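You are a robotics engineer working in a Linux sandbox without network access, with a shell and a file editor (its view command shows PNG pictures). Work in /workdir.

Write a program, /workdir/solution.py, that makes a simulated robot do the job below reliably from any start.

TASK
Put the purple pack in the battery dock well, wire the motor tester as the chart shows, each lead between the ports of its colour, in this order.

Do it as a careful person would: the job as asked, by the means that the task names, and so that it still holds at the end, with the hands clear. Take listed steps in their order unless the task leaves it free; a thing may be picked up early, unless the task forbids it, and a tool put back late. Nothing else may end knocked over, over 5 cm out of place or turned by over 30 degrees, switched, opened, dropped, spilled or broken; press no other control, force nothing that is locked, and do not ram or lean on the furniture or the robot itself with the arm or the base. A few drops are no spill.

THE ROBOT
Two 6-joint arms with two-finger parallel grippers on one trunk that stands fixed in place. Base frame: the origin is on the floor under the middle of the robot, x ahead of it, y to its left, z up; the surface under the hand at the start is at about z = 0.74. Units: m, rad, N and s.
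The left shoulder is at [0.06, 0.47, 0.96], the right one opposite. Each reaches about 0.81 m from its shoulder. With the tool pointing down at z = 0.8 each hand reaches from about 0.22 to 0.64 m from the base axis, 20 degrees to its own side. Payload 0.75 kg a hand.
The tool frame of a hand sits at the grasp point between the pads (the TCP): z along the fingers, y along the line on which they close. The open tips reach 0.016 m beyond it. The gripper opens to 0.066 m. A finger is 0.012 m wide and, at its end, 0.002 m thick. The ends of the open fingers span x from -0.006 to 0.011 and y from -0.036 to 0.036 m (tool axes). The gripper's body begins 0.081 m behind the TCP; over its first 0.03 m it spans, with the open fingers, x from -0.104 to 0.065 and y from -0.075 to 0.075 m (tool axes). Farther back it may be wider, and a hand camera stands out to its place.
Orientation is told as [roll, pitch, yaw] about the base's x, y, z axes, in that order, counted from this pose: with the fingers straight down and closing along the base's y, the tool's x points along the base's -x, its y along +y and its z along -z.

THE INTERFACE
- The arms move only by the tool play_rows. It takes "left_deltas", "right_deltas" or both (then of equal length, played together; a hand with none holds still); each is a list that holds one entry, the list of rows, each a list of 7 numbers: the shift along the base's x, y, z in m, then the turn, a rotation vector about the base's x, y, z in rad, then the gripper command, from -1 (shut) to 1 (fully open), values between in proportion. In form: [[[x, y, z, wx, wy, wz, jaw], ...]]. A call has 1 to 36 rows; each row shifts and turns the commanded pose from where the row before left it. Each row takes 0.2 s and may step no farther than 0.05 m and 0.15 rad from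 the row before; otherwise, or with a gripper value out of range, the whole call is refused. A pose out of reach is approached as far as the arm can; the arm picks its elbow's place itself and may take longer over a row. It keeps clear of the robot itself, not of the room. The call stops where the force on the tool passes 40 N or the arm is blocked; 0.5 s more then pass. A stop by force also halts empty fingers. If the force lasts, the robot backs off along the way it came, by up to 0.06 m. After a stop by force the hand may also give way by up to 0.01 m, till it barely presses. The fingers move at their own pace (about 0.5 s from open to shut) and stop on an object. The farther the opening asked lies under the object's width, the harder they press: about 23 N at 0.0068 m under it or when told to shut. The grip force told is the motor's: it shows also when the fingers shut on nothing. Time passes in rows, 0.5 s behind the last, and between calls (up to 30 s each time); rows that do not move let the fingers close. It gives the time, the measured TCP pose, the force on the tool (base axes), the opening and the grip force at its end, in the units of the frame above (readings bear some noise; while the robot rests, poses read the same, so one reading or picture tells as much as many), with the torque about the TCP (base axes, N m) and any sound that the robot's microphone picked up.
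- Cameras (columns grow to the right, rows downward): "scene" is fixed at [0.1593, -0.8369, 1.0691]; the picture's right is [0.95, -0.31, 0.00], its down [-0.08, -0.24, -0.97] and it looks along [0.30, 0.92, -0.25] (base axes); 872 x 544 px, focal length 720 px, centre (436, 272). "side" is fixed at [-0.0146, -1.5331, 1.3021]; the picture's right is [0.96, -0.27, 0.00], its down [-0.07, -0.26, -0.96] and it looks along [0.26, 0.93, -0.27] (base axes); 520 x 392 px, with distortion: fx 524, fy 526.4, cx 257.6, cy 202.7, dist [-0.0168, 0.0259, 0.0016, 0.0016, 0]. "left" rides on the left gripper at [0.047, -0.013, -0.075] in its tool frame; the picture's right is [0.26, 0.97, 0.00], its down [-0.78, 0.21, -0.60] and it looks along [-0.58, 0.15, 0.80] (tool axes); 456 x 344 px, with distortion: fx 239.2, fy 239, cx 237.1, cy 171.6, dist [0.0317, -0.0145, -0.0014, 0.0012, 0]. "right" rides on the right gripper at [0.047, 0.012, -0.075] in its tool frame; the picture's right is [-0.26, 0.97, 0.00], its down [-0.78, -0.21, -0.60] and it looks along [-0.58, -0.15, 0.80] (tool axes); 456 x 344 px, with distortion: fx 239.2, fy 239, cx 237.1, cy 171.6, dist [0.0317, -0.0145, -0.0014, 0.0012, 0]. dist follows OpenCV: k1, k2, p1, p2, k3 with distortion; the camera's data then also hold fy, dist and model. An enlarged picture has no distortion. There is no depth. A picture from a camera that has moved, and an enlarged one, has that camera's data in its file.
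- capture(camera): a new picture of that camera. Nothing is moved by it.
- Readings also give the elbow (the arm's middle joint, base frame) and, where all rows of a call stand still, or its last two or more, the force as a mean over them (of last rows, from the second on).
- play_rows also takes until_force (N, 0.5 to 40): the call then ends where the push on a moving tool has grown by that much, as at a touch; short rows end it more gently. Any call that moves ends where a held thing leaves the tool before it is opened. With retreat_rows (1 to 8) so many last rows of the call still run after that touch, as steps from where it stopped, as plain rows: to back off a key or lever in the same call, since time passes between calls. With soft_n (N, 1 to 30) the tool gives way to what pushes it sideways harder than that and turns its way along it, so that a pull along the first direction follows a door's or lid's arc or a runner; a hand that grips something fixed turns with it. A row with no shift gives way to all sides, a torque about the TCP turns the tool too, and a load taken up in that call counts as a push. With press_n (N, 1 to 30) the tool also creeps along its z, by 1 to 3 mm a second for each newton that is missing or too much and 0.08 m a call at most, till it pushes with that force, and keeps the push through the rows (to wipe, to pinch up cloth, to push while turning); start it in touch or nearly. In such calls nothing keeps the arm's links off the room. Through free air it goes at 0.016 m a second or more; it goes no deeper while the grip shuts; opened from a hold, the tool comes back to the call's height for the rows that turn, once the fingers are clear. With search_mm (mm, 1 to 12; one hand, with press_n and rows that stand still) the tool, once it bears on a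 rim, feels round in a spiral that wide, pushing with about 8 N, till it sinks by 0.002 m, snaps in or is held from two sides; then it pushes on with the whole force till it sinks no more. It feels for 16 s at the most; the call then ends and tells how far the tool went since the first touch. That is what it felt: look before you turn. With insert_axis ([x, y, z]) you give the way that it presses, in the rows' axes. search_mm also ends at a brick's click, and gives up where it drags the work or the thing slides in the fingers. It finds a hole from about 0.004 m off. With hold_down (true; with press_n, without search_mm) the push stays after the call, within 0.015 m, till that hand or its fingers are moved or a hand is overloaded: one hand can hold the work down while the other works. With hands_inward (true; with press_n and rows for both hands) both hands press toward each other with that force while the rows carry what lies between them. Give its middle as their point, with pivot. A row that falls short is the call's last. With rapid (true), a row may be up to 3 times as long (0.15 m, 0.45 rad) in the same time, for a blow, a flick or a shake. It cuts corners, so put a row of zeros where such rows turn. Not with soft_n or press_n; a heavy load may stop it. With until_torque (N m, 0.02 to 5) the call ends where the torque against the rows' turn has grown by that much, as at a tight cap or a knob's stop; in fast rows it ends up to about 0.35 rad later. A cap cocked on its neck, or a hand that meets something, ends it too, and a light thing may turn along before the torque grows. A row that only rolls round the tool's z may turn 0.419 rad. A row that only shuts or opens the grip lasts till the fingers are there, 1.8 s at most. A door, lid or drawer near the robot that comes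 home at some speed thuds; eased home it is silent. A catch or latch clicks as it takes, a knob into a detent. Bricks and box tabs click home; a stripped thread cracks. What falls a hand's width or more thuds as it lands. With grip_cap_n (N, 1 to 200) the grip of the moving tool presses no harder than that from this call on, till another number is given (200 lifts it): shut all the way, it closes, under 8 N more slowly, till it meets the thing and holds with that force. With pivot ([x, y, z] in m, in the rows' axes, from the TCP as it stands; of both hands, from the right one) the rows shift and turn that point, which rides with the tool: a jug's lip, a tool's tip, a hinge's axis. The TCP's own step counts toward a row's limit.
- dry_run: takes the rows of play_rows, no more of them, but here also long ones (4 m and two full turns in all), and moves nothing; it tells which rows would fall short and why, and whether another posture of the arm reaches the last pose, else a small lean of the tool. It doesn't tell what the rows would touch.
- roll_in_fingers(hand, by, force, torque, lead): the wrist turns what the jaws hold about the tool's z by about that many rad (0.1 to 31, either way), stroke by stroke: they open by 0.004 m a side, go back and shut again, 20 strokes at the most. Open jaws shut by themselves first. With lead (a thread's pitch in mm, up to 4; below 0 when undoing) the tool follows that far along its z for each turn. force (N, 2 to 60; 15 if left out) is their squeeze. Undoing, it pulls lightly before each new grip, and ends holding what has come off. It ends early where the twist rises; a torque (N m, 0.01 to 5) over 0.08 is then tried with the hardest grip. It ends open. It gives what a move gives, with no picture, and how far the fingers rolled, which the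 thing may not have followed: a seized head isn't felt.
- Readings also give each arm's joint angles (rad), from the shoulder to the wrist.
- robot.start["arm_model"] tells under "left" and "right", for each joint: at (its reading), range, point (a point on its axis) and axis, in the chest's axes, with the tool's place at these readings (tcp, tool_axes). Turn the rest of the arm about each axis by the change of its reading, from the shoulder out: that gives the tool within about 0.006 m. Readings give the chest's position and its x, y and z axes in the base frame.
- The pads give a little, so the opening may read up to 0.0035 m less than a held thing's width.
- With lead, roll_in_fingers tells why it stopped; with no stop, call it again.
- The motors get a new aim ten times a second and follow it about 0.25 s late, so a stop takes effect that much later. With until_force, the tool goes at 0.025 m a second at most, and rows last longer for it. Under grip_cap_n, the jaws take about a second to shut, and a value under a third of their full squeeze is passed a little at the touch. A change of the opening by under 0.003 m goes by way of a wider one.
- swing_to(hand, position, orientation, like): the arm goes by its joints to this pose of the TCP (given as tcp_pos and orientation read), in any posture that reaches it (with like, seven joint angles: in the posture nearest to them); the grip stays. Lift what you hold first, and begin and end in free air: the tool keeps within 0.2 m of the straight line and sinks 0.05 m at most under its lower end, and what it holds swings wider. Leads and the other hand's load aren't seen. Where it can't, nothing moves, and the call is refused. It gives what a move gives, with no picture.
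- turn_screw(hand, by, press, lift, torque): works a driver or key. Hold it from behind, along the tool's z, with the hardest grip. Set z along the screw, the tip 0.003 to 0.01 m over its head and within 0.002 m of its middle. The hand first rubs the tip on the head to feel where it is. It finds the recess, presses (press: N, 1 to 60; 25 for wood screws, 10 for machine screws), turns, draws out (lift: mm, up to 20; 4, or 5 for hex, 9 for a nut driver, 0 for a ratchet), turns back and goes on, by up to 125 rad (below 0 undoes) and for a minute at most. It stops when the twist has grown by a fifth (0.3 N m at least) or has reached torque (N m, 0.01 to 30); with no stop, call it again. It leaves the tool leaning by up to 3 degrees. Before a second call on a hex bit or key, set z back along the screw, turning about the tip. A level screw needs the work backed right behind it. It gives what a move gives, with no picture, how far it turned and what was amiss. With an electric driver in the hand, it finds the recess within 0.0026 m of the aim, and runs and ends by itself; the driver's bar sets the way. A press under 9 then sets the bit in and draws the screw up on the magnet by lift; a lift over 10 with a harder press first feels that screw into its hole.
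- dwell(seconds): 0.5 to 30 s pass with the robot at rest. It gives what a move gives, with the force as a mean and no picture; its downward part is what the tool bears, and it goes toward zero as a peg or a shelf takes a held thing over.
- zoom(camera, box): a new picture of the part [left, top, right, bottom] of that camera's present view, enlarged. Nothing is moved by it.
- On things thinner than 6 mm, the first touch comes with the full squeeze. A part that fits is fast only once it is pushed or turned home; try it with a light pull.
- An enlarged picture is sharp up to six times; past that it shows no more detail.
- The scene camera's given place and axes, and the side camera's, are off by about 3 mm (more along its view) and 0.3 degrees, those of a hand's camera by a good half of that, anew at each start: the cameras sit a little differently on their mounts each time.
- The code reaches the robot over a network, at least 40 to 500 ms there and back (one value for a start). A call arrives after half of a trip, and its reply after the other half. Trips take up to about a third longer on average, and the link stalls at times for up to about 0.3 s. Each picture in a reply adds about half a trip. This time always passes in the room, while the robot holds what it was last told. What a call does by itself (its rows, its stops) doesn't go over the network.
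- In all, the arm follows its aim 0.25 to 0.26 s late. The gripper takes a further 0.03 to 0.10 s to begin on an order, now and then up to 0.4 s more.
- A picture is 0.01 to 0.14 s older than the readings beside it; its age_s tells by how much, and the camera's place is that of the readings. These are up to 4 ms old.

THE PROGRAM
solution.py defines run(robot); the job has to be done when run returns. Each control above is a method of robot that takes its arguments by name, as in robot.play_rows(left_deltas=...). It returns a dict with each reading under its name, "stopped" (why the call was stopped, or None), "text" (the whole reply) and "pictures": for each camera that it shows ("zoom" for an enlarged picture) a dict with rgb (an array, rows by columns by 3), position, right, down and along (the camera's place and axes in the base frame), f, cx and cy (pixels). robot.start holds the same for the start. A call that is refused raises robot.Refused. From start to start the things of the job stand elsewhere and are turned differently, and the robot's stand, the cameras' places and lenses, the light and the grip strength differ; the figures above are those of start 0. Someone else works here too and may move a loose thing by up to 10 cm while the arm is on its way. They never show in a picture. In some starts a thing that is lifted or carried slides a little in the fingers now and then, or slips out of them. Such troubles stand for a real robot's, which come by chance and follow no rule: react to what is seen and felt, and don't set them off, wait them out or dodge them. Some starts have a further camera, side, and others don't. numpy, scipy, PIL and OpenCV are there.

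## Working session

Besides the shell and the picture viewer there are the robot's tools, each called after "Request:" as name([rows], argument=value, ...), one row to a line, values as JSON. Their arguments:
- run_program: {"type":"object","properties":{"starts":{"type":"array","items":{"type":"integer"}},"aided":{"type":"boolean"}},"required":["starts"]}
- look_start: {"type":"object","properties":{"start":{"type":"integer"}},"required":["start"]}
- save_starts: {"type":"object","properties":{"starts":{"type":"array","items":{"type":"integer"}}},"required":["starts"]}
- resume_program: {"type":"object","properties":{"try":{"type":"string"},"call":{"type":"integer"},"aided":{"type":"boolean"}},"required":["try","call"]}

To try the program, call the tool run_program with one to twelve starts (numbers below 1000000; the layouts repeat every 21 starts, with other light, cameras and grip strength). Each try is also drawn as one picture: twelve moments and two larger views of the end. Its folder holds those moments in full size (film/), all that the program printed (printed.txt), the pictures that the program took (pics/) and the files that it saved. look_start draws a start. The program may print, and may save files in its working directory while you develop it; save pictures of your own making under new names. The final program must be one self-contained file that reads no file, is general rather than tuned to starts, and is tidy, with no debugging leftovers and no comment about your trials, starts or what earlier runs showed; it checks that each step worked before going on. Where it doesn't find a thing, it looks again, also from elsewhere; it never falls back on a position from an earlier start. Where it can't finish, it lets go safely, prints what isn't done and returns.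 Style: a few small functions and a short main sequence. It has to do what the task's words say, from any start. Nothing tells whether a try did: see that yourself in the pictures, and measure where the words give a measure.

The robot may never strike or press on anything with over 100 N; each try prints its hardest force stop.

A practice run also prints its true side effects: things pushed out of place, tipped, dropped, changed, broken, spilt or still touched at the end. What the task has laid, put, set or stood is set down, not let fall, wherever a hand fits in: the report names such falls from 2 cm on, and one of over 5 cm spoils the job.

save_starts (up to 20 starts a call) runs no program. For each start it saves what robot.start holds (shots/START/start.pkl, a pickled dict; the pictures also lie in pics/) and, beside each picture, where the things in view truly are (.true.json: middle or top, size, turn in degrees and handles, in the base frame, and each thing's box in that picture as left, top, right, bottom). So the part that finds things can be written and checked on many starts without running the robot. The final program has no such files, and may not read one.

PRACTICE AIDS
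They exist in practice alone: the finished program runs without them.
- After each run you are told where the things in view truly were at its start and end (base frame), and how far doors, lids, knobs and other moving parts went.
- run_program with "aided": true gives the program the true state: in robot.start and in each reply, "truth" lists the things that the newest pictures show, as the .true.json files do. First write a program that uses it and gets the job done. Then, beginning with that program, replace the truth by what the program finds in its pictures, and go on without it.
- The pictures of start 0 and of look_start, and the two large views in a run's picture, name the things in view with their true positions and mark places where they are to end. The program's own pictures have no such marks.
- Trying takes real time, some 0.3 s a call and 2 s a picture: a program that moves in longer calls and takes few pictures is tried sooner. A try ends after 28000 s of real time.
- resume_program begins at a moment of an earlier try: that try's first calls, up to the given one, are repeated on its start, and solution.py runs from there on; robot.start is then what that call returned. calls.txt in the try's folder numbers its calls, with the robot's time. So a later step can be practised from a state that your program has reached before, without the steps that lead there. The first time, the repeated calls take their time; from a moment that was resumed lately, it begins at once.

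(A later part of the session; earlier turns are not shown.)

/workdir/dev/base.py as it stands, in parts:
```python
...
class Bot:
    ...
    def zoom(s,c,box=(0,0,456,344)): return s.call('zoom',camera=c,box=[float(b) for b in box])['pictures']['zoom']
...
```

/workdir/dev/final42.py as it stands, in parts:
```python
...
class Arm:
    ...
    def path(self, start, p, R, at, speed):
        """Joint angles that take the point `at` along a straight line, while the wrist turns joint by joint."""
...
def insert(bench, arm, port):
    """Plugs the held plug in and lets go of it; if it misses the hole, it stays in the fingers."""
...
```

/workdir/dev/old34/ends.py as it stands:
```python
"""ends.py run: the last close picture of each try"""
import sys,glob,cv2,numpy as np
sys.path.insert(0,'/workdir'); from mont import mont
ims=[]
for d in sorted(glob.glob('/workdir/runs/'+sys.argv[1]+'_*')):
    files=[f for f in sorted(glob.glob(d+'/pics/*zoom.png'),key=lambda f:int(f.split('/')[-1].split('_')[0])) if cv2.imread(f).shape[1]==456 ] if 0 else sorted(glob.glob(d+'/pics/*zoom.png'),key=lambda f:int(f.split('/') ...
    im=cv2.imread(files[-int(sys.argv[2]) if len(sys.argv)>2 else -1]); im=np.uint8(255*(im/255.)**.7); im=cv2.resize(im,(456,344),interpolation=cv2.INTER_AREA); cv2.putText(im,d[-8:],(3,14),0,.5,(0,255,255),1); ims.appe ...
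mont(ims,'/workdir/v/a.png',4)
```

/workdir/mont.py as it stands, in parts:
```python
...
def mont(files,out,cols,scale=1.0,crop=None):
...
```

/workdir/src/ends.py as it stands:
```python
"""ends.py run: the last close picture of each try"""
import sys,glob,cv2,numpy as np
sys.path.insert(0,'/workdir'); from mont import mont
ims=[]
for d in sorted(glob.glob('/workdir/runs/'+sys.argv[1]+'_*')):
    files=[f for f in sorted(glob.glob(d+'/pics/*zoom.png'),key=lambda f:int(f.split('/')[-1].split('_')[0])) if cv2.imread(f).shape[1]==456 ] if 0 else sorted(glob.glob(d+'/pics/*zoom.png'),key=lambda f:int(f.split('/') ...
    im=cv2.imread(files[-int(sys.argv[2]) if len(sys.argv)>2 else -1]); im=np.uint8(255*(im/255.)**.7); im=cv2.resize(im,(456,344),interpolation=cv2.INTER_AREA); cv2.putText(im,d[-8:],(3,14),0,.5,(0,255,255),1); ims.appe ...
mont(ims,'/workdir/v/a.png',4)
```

View /workdir/v/a.png

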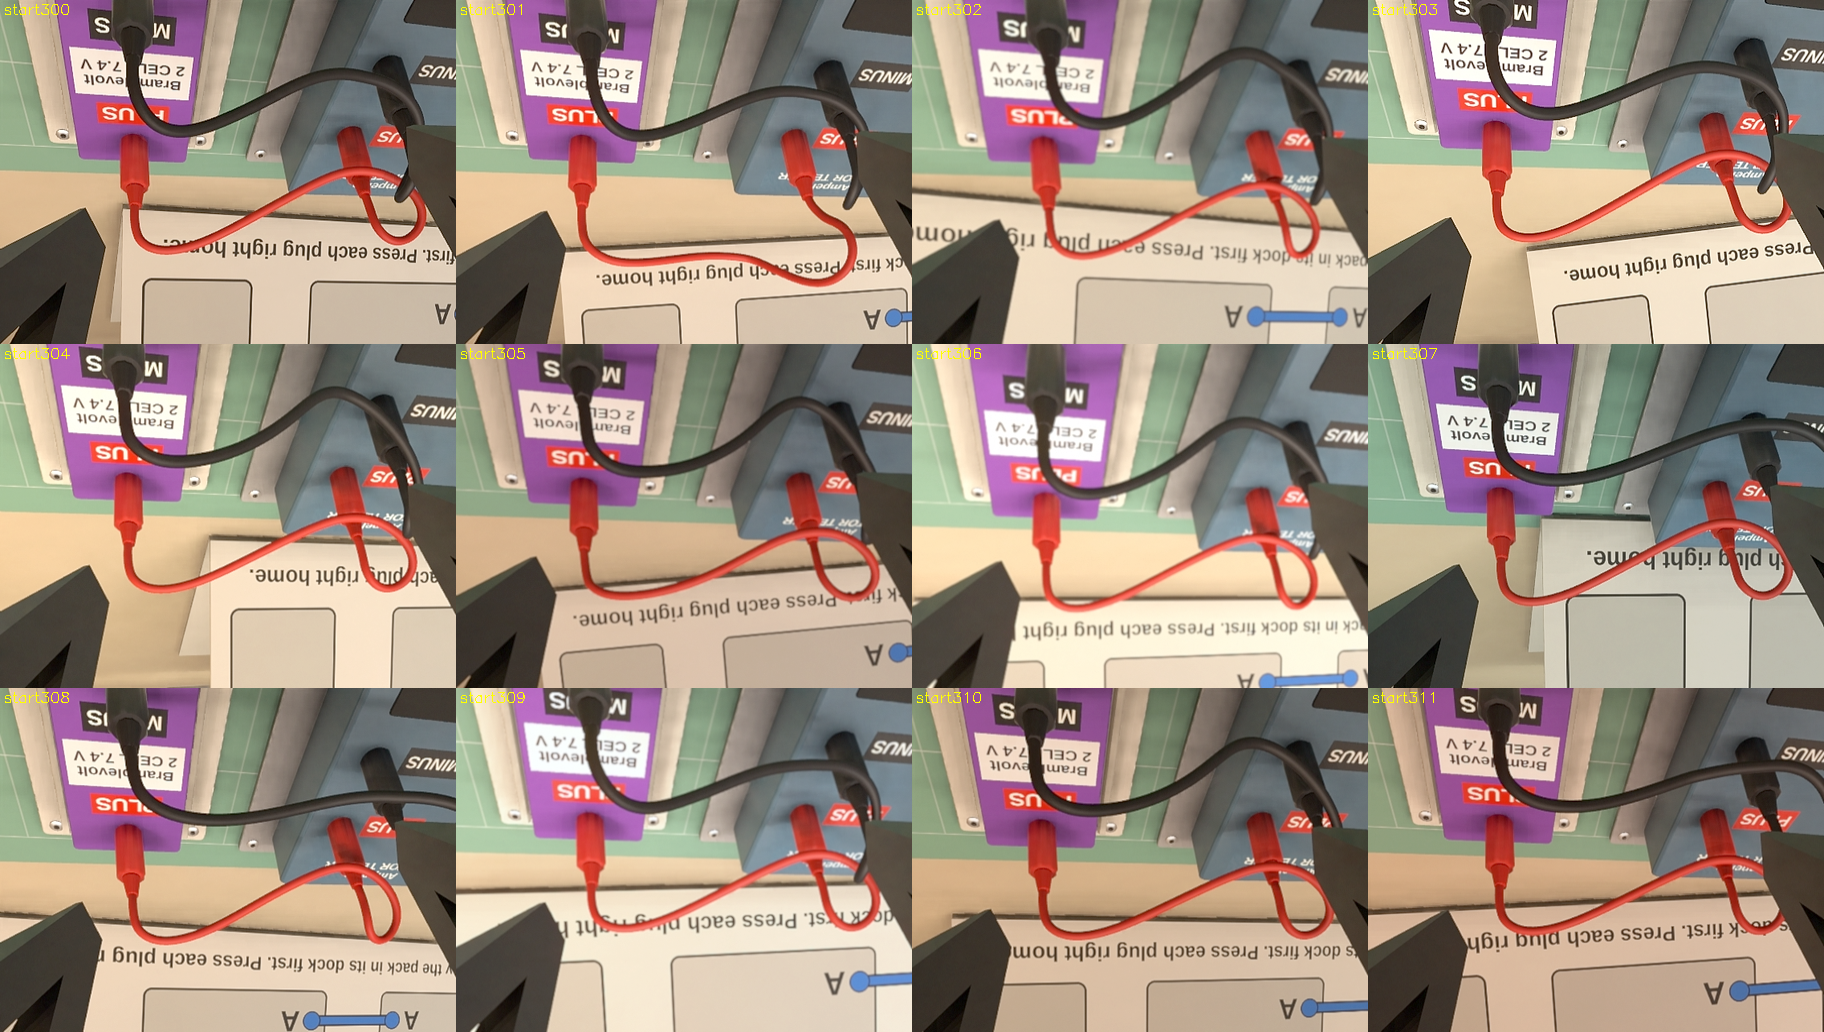

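Request:
run_program(starts=[312,313,314,315,316,317,318,319,320])

```text
start 312: the program ran to its end; ended at 1147 s after 745 calls; force stops 0; side effects: none; picture: runs/043_start312/film.png
truly, at the start (base frame, m): purple pack middle [0.517, -0.215, 0.752], turned 137.0 degrees; battery dock well top [0.492, -0.052, 0.744], turned -90.0 degrees; blue lead middle [0.4, 0.301, 0.743]; blue plug middle [0.422, 0.416, 0.746], turned -12.0 degrees; blue plug middle [0.372, 0.188, 0.746], turned 168.0 degrees; yellow lead middle [0.405, -0.009, 0.743]; yellow plug middle [0.396, 0.108, 0.746], turned 3.0 degrees; yellow plug middle [0.408, -0.125, 0.746], turned -179.0 degrees; orange lead middle [0.336, 0.347, 0.743]; orange plug middle [0.332, 0.463, 0.746], turned 1.0 degrees; orange plug middle [0.334, 0.23, 0.746], turned -179.0 degrees; white lead middle [0.334, 0.006, 0.743]; white plug middle [0.328, 0.12, 0.744], turned 2.0 degrees; white plug middle [0.334, -0.108, 0.744], turned -178.0 degrees; red lead middle [0.265, 0.282, 0.743]; red plug middle [0.284, 0.395, 0.746], turned -11.0 degrees
truly, at the end (base frame, m): purple pack middle [0.491, -0.053, 0.756], turned -90.0 degrees; battery dock well top [0.492, -0.052, 0.744], turned -90.0 degrees; blue lead middle [0.444, 0.212, 0.807]; blue plug middle [0.444, 0.23, 0.784], turned 101.0 degrees; blue plug middle [0.444, 0.16, 0.783], turned 1.0 degrees; yellow lead middle [0.476, 0.209, 0.809]; yellow plug middle [0.476, 0.23, 0.784], turned 92.0 degrees; yellow plug middle [0.476, 0.16, 0.784], turned -90.0 degrees; orange lead middle [0.509, 0.214, 0.814]; orange plug middle [0.508, 0.16, 0.784], turned 0.0 degrees; orange plug middle [0.508, 0.23, 0.784], turned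 102.0 degrees; white lead middle [0.539, 0.176, 0.822]; white plug middle [0.54, 0.161, 0.786], turned 91.0 degrees; white plug middle [0.54, 0.23, 0.786], turned 91.0 degrees; red lead middle [0.511, 0.009, 0.819]; red plug middle [0.51, 0.039, 0.786], turned -130.0 degrees

start 313: the program ran to its end; ended at 875 s after 671 calls; force stops 0; side effects: none; picture: runs/043_start313/film.png
truly, at the start (base frame, m): purple pack middle [0.608, -0.198, 0.752], turned -100.0 degrees; battery dock well top [0.542, -0.102, 0.744], turned -90.0 degrees; blue lead middle [0.431, 0.144, 0.743]; blue plug middle [0.403, 0.257, 0.746], turned 12.0 degrees; blue plug middle [0.453, 0.029, 0.746], turned -168.0 degrees; yellow lead middle [0.414, -0.064, 0.743]; yellow plug middle [0.406, 0.052, 0.746], turned 2.0 degrees; yellow plug middle [0.415, -0.18, 0.746], turned -178.0 degrees; orange lead middle [0.349, 0.207, 0.743]; orange plug middle [0.349, 0.324, 0.746], turned -2.0 degrees; orange plug middle [0.343, 0.091, 0.746], turned 178.0 degrees; white lead middle [0.339, -0.088, 0.743]; white plug middle [0.335, 0.026, 0.744], turned 0.0 degrees; white plug middle [0.338, -0.202, 0.744], turned -179.0 degrees; red lead middle [0.306, 0.212, 0.743]; red plug middle [0.303, 0.326, 0.746], turned 0.0 degrees
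truly, at the end (base frame, m): purple pack middle [0.541, -0.101, 0.756], turned -90.0 degrees; battery dock well top [0.542, -0.102, 0.744], turned -90.0 degrees; blue lead middle [0.496, 0.164, 0.809]; blue plug middle [0.494, 0.18, 0.784], turned 92.0 degrees; blue plug middle [0.494, 0.11, 0.784], turned 2.0 degrees; yellow lead middle [0.526, 0.16, 0.809]; yellow plug middle [0.526, 0.18, 0.784], turned 91.0 degrees; yellow plug middle [0.526, 0.11, 0.784], turned -44.0 degrees; orange lead middle [0.558, 0.166, 0.822]; orange plug middle [0.558, 0.11, 0.784], turned 47.0 degrees; orange plug middle [0.558, 0.18, 0.784], turned 92.0 degrees; white lead middle [0.588, 0.125, 0.819]; white plug middle [0.59, 0.11, 0.786], turned 91.0 degrees; white plug middle [0.59, 0.18, 0.786], turned 91.0 degrees; red lead middle [0.565, -0.04, 0.813]; red plug middle [0.576, -0.101, 0.781], turned 60.0 degrees

start 314: the program ran to its end; ended at 916 s after 687 calls; force stops 0; side effects: none; picture: runs/043_start314/film.png
truly, at the start (base frame, m): purple pack middle [0.542, -0.21, 0.752], turned 136.0 degrees; battery dock well top [0.492, -0.102, 0.744], turned -90.0 degrees; blue lead middle [0.401, 0.257, 0.743]; blue plug middle [0.427, 0.371, 0.746], turned -14.0 degrees; blue plug middle [0.369, 0.145, 0.746], turned 166.0 degrees; yellow lead middle [0.406, -0.073, 0.744]; yellow plug middle [0.357, 0.033, 0.746], turned 22.0 degrees; yellow plug middle [0.451, -0.181, 0.746], turned -154.0 degrees; orange lead middle [0.405, 0.169, 0.743]; orange plug middle [0.4, 0.286, 0.746], turned 1.0 degrees; orange plug middle [0.404, 0.053, 0.746], turned -179.0 degrees; white lead middle [0.347, -0.179, 0.743]; white plug middle [0.328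, -0.067, 0.744], turned 8.0 degrees; white plug middle [0.36, -0.293, 0.744], turned -172.0 degrees; red lead middle [0.281, 0.305, 0.743]; red plug middle [0.264, 0.418, 0.746], turned 8.0 degrees
truly, at the end (base frame, m): purple pack middle [0.491, -0.103, 0.756], turned -90.0 degrees; battery dock well top [0.492, -0.102, 0.744], turned -90.0 degrees; blue lead middle [0.446, 0.164, 0.809]; blue plug middle [0.444, 0.11, 0.784], turned 1.0 degrees; blue plug middle [0.444, 0.18, 0.784], turned 103.0 degrees; yellow lead middle [0.476, 0.159, 0.807]; yellow plug middle [0.476, 0.18, 0.784], turned 91.0 degrees; yellow plug middle [0.476, 0.11, 0.784], turned -89.0 degrees; orange lead middle [0.504, 0.162, 0.812]; orange plug middle [0.508, 0.18, 0.784], turned 92.0 degrees; orange plug middle [0.508, 0.11, 0.784], turned -44.0 degrees; white lead middle [0.539, 0.125, 0.82]; white plug middle [0.54, 0.11, 0.786], turned 91.0 degrees; white plug middle [0.54, 0.18, 0.786], turned 91.0 degrees; red lead middle [0.517, -0.044, 0.813]; red plug middle [0.51, -0.011, 0.786], turned 87.0 degrees

start 315: the program ran to its end; ended at 1042 s after 781 calls; force stops 0; side effects: none; picture: runs/043_start315/film.png
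truly, at the start (base frame, m): purple pack middle [0.51, -0.281, 0.752], turned 152.0 degrees; battery dock well top [0.542, -0.152, 0.744], turned -90.0 degrees; blue lead middle [0.432, 0.115, 0.743]; blue plug middle [0.402, 0.228, 0.746], turned 13.0 degrees; blue plug middle [0.456, 0.001, 0.746], turned -166.0 degrees; yellow lead middle [0.445, -0.235, 0.743]; yellow plug middle [0.468, -0.121, 0.746], turned -13.0 degrees; yellow plug middle [0.415, -0.348, 0.746], turned 167.0 degrees; orange lead middle [0.442, 0.239, 0.743]; orange plug middle [0.436, 0.355, 0.746], turned 1.0 degrees; orange plug middle [0.446, 0.122, 0.746], turned -175.0 degrees; white lead middle [0.388, -0.059, 0.743]; white plug middle [0.381, 0.055, 0.744], turned 2.0 degrees; white plug middle [0.389, -0.173, 0.744], turned -178.0 degrees; red lead middle [0.298, 0.144, 0.743]; red plug middle [0.288, 0.258, 0.746], turned 3.0 degrees
truly, at the end (base frame, m): purple pack middle [0.541, -0.153, 0.756], turned -90.0 degrees; battery dock well top [0.542, -0.152, 0.744], turned -90.0 degrees; blue lead middle [0.495, 0.116, 0.815]; blue plug middle [0.494, 0.13, 0.784], turned 91.0 degrees; blue plug middle [0.494, 0.06, 0.784], turned -87.0 degrees; yellow lead middle [0.526, 0.109, 0.808]; yellow plug middle [0.526, 0.13, 0.784], turned 92.0 degrees; yellow plug middle [0.526, 0.06, 0.784], turned -88.0 degrees; orange lead middle [0.559, 0.115, 0.819]; orange plug middle [0.558, 0.13, 0.784], turned 91.0 degrees; orange plug middle [0.558, 0.06, 0.784], turned 46.0 degrees; white lead middle [0.587, 0.077, 0.817]; white plug middle [0.591, 0.061, 0.786], turned 91.0 degrees; white plug middle [0.591, 0.131, 0.786], turned 91.0 degrees; red lead middle [0.562, -0.091, 0.817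]; red plug middle [0.576, -0.153, 0.781], turned 88.0 degrees
Setback in wire_next: no pose to grasp from

start 316: the program ran to its end; ended at 1113 s after 802 calls; force stops 0; side effects: none; picture: runs/043_start316/film.png
truly, at the start (base frame, m): purple pack middle [0.522, -0.236, 0.752], turned -72.0 degrees; battery dock well top [0.542, -0.102, 0.744], turned -90.0 degrees; blue lead middle [0.454, 0.181, 0.743]; blue plug middle [0.442, 0.297, 0.746], turned 6.0 degrees; blue plug middle [0.457, 0.064, 0.746], turned -175.0 degrees; yellow lead middle [0.44, -0.174, 0.743]; yellow plug middle [0.428, -0.058, 0.746], turned 4.0 degrees; yellow plug middle [0.446, -0.29, 0.746], turned -176.0 degrees; orange lead middle [0.395, 0.206, 0.743]; orange plug middle [0.384, 0.322, 0.746], turned 3.0 degrees; orange plug middle [0.401, 0.089, 0.746], turned -176.0 degrees; white lead middle [0.341, -0.053, 0.743]; white plug middle [0.293, 0.05, 0.744], turned 23.0 degrees; white plug middle [0.383, -0.159, 0.744], turned -157.0 degrees; red lead middle [0.395, 0.309, 0.745]; red plug middle [0.387, 0.42, 0.746], turned 12.0 degrees
truly, at the end (base frame, m): purple pack middle [0.541, -0.103, 0.756], turned -90.0 degrees; battery dock well top [0.542, -0.102, 0.744], turned -90.0 degrees; blue lead middle [0.495, 0.161, 0.805]; blue plug middle [0.494, 0.18, 0.784], turned 92.0 degrees; blue plug middle [0.494, 0.11, 0.784], turned -44.0 degrees; yellow lead middle [0.525, 0.159, 0.808]; yellow plug middle [0.526, 0.18, 0.784], turned 91.0 degrees; yellow plug middle [0.526, 0.11, 0.784], turned -133.0 degrees; orange lead middle [0.56, 0.163, 0.814]; orange plug middle [0.558, 0.18, 0.784], turned 91.0 degrees; orange plug middle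 [0.558, 0.11, 0.784], turned 0.0 degrees; white lead middle [0.588, 0.126, 0.82]; white plug middle [0.59, 0.111, 0.786], turned 90.0 degrees; white plug middle [0.59, 0.18, 0.786], turned 91.0 degrees; red lead middle [0.564, -0.041, 0.815]; red plug middle [0.576, -0.103, 0.781], turned 43.0 degrees
Setback in dock_pack: the pack is not where it was
Setback in wire_next: the plug is not squarely between the fingers

start 317: the program ran to its end; ended at 1065 s after 742 calls; force stops 0; side effects: none; picture: runs/043_start317/film.png
truly, at the start (base frame, m): purple pack middle [0.511, -0.237, 0.752], turned -167.0 degrees; battery dock well top [0.542, -0.102, 0.744], turned -90.0 degrees; blue lead middle [0.451, 0.217, 0.743]; blue plug middle [0.445, 0.334, 0.746], turned 1.0 degrees; blue plug middle [0.451, 0.101, 0.746], turned -179.0 degrees; yellow lead middle [0.42, -0.078, 0.743]; yellow plug middle [0.413, 0.038, 0.746], turned 2.0 degrees; yellow plug middle [0.421, -0.195, 0.746], turned -178.0 degrees; orange lead middle [0.385, 0.26, 0.743]; orange plug middle [0.376, 0.376, 0.746], turned 3.0 degrees; orange plug middle [0.388, 0.144, 0.746], turned -177.0 degrees; white lead middle [0.365, -0.098, 0.743]; white plug middle [0.35, 0.015, 0.744], turned 6.0 degrees; white plug middle [0.374, -0.212, 0.744], turned -174.0 degrees; red lead middle [0.343, 0.312, 0.743]; red plug middle [0.338, 0.426, 0.746], turned 1.0 degrees
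truly, at the end (base frame, m): purple pack middle [0.541, -0.103, 0.756], turned -90.0 degrees; battery dock well top [0.542, -0.102, 0.744], turned -90.0 degrees; blue lead middle [0.495, 0.163, 0.808]; blue plug middle [0.494, 0.18, 0.784], turned 91.0 degrees; blue plug middle [0.494, 0.11, 0.784], turned -89.0 degrees; yellow lead middle [0.527, 0.159, 0.808]; yellow plug middle [0.526, 0.18, 0.784], turned 92.0 degrees; yellow plug middle [0.526, 0.11, 0.784], turned -89.0 degrees; orange lead middle [0.559, 0.162, 0.81]; orange plug middle [0.558, 0.11, 0.784], turned 4.0 degrees; orange plug middle [0.558, 0.18, 0.784], turned 92.0 degrees; white lead middle [0.588, 0.126, 0.82]; white plug middle [0.591, 0.11, 0.786], turned 90.0 degrees; white plug middle [0.59, 0.18, 0.786], turned 91.0 degrees; red lead middle [0.566, -0.044, 0.813]; red plug middle [0.56, -0.011, 0.786], turned 93.0 degrees

start 318: the program ran to its end; ended at 1012 s after 748 calls; force stops 0; side effects: none; picture: runs/043_start318/film.png
truly, at the start (base frame, m): purple pack middle [0.466, -0.238, 0.752], turned 43.0 degrees; battery dock well top [0.492, -0.102, 0.744], turned -90.0 degrees; blue lead middle [0.393, 0.28, 0.743]; blue plug middle [0.392, 0.397, 0.746], turned -1.0 degrees; blue plug middle [0.389, 0.164, 0.746], turned 179.0 degrees; yellow lead middle [0.385, -0.033, 0.743]; yellow plug middle [0.39, 0.083, 0.746], turned -4.0 degrees; yellow plug middle [0.373, -0.149, 0.746], turned 176.0 degrees; orange lead middle [0.313, 0.262, 0.743]; orange plug middle [0.325, 0.378, 0.746], turned -7.0 degrees; orange plug middle [0.294, 0.147, 0.746], turned 173.0 degrees; white lead middle [0.356, -0.164, 0.743]; white plug middle [0.346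, -0.05, 0.744], turned 3.0 degrees; white plug middle [0.359, -0.278, 0.744], turned -177.0 degrees; red lead middle [0.262, 0.198, 0.743]; red plug middle [0.285, 0.31, 0.746], turned -13.0 degrees
truly, at the end (base frame, m): purple pack middle [0.491, -0.103, 0.756], turned -90.0 degrees; battery dock well top [0.492, -0.102, 0.744], turned -90.0 degrees; blue lead middle [0.444, 0.164, 0.808]; blue plug middle [0.444, 0.18, 0.784], turned 91.0 degrees; blue plug middle [0.444, 0.11, 0.784], turned -45.0 degrees; yellow lead middle [0.476, 0.161, 0.809]; yellow plug middle [0.476, 0.18, 0.784], turned 101.0 degrees; yellow plug middle [0.476, 0.11, 0.784], turned -44.0 degrees; orange lead middle [0.51, 0.163, 0.814]; orange plug middle [0.508, 0.18, 0.784], turned 91.0 degrees; orange plug middle [0.508, 0.11, 0.784], turned 0.0 degrees; white lead middle [0.538, 0.125, 0.821]; white plug middle [0.54, 0.11, 0.786], turned 90.0 degrees; white plug middle [0.54, 0.18, 0.786], turned 91.0 degrees; red lead middle [0.509, -0.043, 0.819]; red plug middle [0.51, -0.011, 0.786], turned -136.0 degrees

start 319: the program ran to its end; ended at 859 s after 712 calls; force stops 0; side effects: none; picture: runs/043_start319/film.png
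truly, at the start (base frame, m): purple pack middle [0.473, -0.302, 0.752], turned -122.0 degrees; battery dock well top [0.492, -0.152, 0.744], turned -90.0 degrees; blue lead middle [0.41, 0.225, 0.743]; blue plug middle [0.419, 0.341, 0.746], turned -11.0 degrees; blue plug middle [0.404, 0.109, 0.746], turned 177.0 degrees; yellow lead middle [0.377, -0.134, 0.743]; yellow plug middle [0.382, -0.018, 0.746], turned -4.0 degrees; yellow plug middle [0.365, -0.25, 0.746], turned 176.0 degrees; orange lead middle [0.335, 0.166, 0.743]; orange plug middle [0.318, 0.282, 0.746], turned 7.0 degrees; orange plug middle [0.345, 0.05, 0.746], turned -173.0 degrees; white lead middle [0.311, -0.215, 0.743]; white plug middle [0.295, -0.102, 0.744], turned 5.0 degrees; white plug middle [0.325, -0.329, 0.744], turned -171.0 degrees; red lead middle [0.264, 0.146, 0.743]; red plug middle [0.274, 0.259, 0.746], turned -7.0 degrees
truly, at the end (base frame, m): purple pack middle [0.491, -0.151, 0.756], turned -90.0 degrees; battery dock well top [0.492, -0.152, 0.744], turned -90.0 degrees; blue lead middle [0.446, 0.114, 0.809]; blue plug middle [0.444, 0.13, 0.784], turned 89.0 degrees; blue plug middle [0.444, 0.06, 0.784], turned 2.0 degrees; yellow lead middle [0.476, 0.11, 0.808]; yellow plug middle [0.476, 0.13, 0.784], turned 92.0 degrees; yellow plug middle [0.476, 0.06, 0.784], turned -89.0 degrees; orange lead middle [0.512, 0.113, 0.818]; orange plug middle [0.508, 0.13, 0.784], turned 91.0 degrees; orange plug middle [0.508, 0.06, 0.784], turned 7.0 degrees; white lead middle [0.534, 0.077, 0.82]; white plug middle [0.54, 0.061, 0.786], turned 91.0 degrees; white plug middle [0.539, 0.131, 0.787], turned 89.0 degrees; red lead middle [0.513, -0.09, 0.816]; red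 plug middle [0.525, -0.152, 0.781], turned 89.0 degrees
Setback in wire_next: the plug is not where it was

start 320: the program ran to its end; ended at 1107 s after 707 calls; force stops 0; side effects: none; picture: runs/043_start320/film.png
truly, at the start (base frame, m): purple pack middle [0.542, -0.203, 0.752], turned -108.0 degrees; battery dock well top [0.492, -0.102, 0.744], turned -90.0 degrees; blue lead middle [0.377, 0.199, 0.743]; blue plug middle [0.398, 0.313, 0.746], turned -12.0 degrees; blue plug middle [0.35, 0.085, 0.746], turned 168.0 degrees; yellow lead middle [0.39, -0.015, 0.743]; yellow plug middle [0.398, 0.101, 0.746], turned -5.0 degrees; yellow plug middle [0.376, -0.131, 0.746], turned 175.0 degrees; orange lead middle [0.323, 0.281, 0.743]; orange plug middle [0.317, 0.397, 0.746], turned 1.0 degrees; orange plug middle [0.322, 0.164, 0.746], turned -179.0 degrees; white lead middle [0.313, -0.013, 0.743]; white plug middle [0.315, 0.101, 0.744], turned -3.0 degrees; white plug middle [0.304, -0.126, 0.744], turned 177.0 degrees; red lead middle [0.27, 0.26, 0.743]; red plug middle [0.261, 0.374, 0.746], turned 3.0 degrees
truly, at the end (base frame, m): purple pack middle [0.492, -0.103, 0.756], turned -90.0 degrees; battery dock well top [0.492, -0.102, 0.744], turned -90.0 degrees; blue lead middle [0.445, 0.164, 0.809]; blue plug middle [0.444, 0.18, 0.784], turned 91.0 degrees; blue plug middle [0.444, 0.11, 0.784], turned 1.0 degrees; yellow lead middle [0.476, 0.16, 0.807]; yellow plug middle [0.476, 0.18, 0.784], turned 91.0 degrees; yellow plug middle [0.476, 0.11, 0.784], turned -44.0 degrees; orange lead middle [0.51, 0.163, 0.813]; orange plug middle [0.508, 0.18, 0.784], turned 91.0 degrees; orange plug middle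 [0.508, 0.11, 0.784], turned 2.0 degrees; white lead middle [0.538, 0.126, 0.82]; white plug middle [0.54, 0.11, 0.786], turned 91.0 degrees; white plug middle [0.539, 0.181, 0.786], turned 88.0 degrees; red lead middle [0.51, -0.04, 0.814]; red plug middle [0.527, -0.103, 0.781], turned 134.0 degrees
```

```bash
cd /workdir/src; python3 ends.py 043; echo "Not done lines:"; grep -c 'Not done' ../runs/04[23]_*/printed.txt | grep -v ':0'; cmp ../solution.py ../dev/final42.py && cmp ../solution.py ../runs/043_start320/solution.py && cmp ../solution.py ../runs/042_start300/solution.py && echo same; echo "tries with setbacks:"; grep -l Setback ../runs/04[23]_*/printed.txt | wc -l; cat ../runs/04[23]_*/printed.txt | grep Setback | cut -c1-90 | sort | uniq -c; tail -32 ../solution.py
```

```text
Not done lines:
same
tries with setbacks:
12
      2 Setback in dock_pack: the pack is not where it was
     10 Setback in wire_next: no pose to grasp from
      1 Setback in wire_next: no pose to plug in from
      1 Setback in wire_next: stopped in row 8 (left hand): the held thing left the tool; the comm
      1 Setback in wire_next: the plug is not squarely between the fingers
      2 Setback in wire_next: the plug is not where it was
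                    let_go(bench, arm)
    return False


def start_up(robot):
    origin, _ = find_bench(robot.start["pictures"]["scene"])
    return Bench([Arm(robot, name, origin) for name in ("left", "right")])


def wire_all(bench):
    """Wires the leads in their order; checks each as it is finished, a doubtful plug at once, and all at the end."""
    for _ in range(2 * len(bench.ports)):
        lead = bench.leads[bench.missing[0].colour]
        if not persist(bench, wire_next):
            return
        if all(port.filled for port in lead) or not any(port.done for port in lead):
            persist(bench, inspect, lead if bench.missing else bench.ports)
        if not bench.missing:
            return


def run(robot):
    bench = start_up(robot)
    if persist(bench, dock_pack) and persist(bench, survey, bench.arms[0]):
        wire_all(bench)
    for arm in bench.arms:
        persist(bench, park, arm)
    if bench.pack is None:
        print("Not done: the pack is not in its dock.")
    for port in bench.ports:
        if not port.done:
            print(f"Not done: the {port.colour} lead is not home in the {port.name}.")
```

View /workdir/v/a.png

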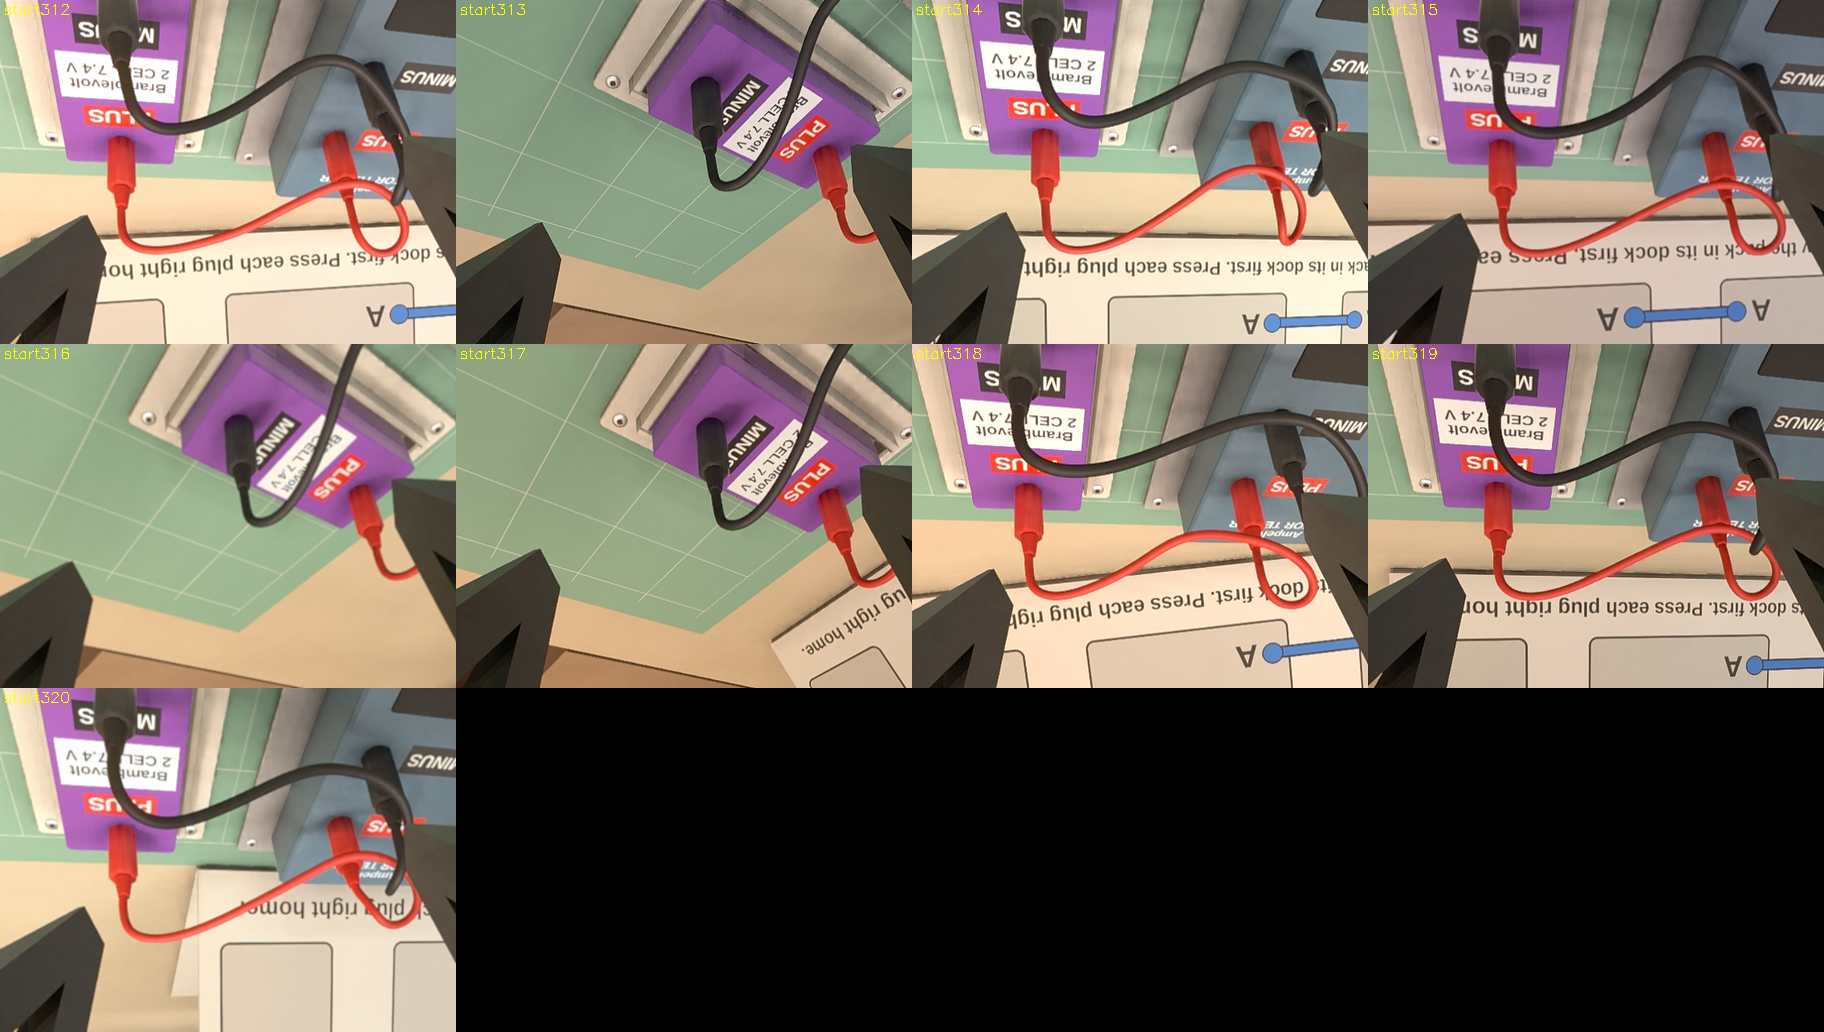

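```bash
cd /workdir/src; python3 - <<'E'
import sys,glob,cv2,numpy as np
sys.path.insert(0,'/workdir'); from mont import mont
ims=[]
for s in (313,316,317):
    files=sorted(glob.glob('/workdir/runs/043_start%d/pics/*zoom.png'%s),key=lambda f:int(f.split('/')[-1].split('_')[0]))
    im=cv2.resize(np.uint8(255*(cv2.imread(files[-3])/255.)**.7),(456,344),interpolation=cv2.INTER_AREA); cv2.putText(im,str(s),(3,14),0,.5,(0,255,255),1); ims.append(im)
mont(ims,'/workdir/v/a.png',3)
E
```

```text
(no output)
```

View /workdir/v/a.png

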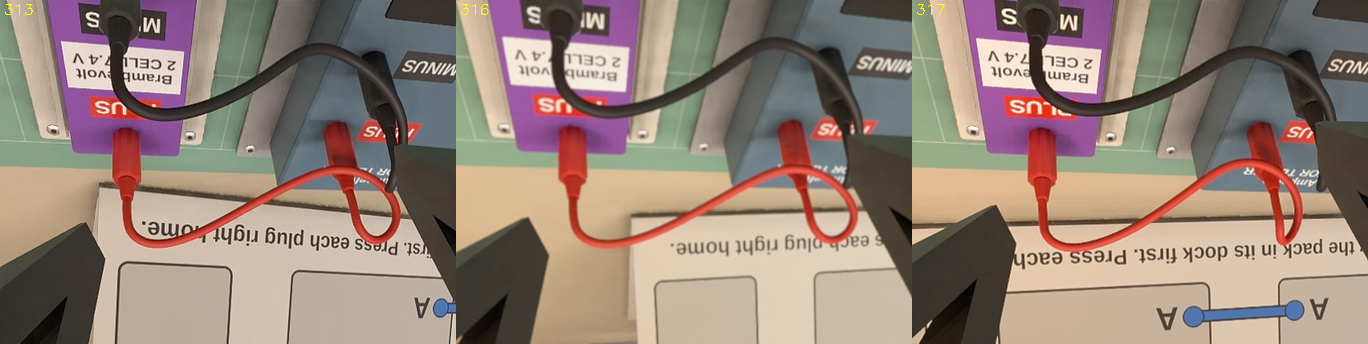

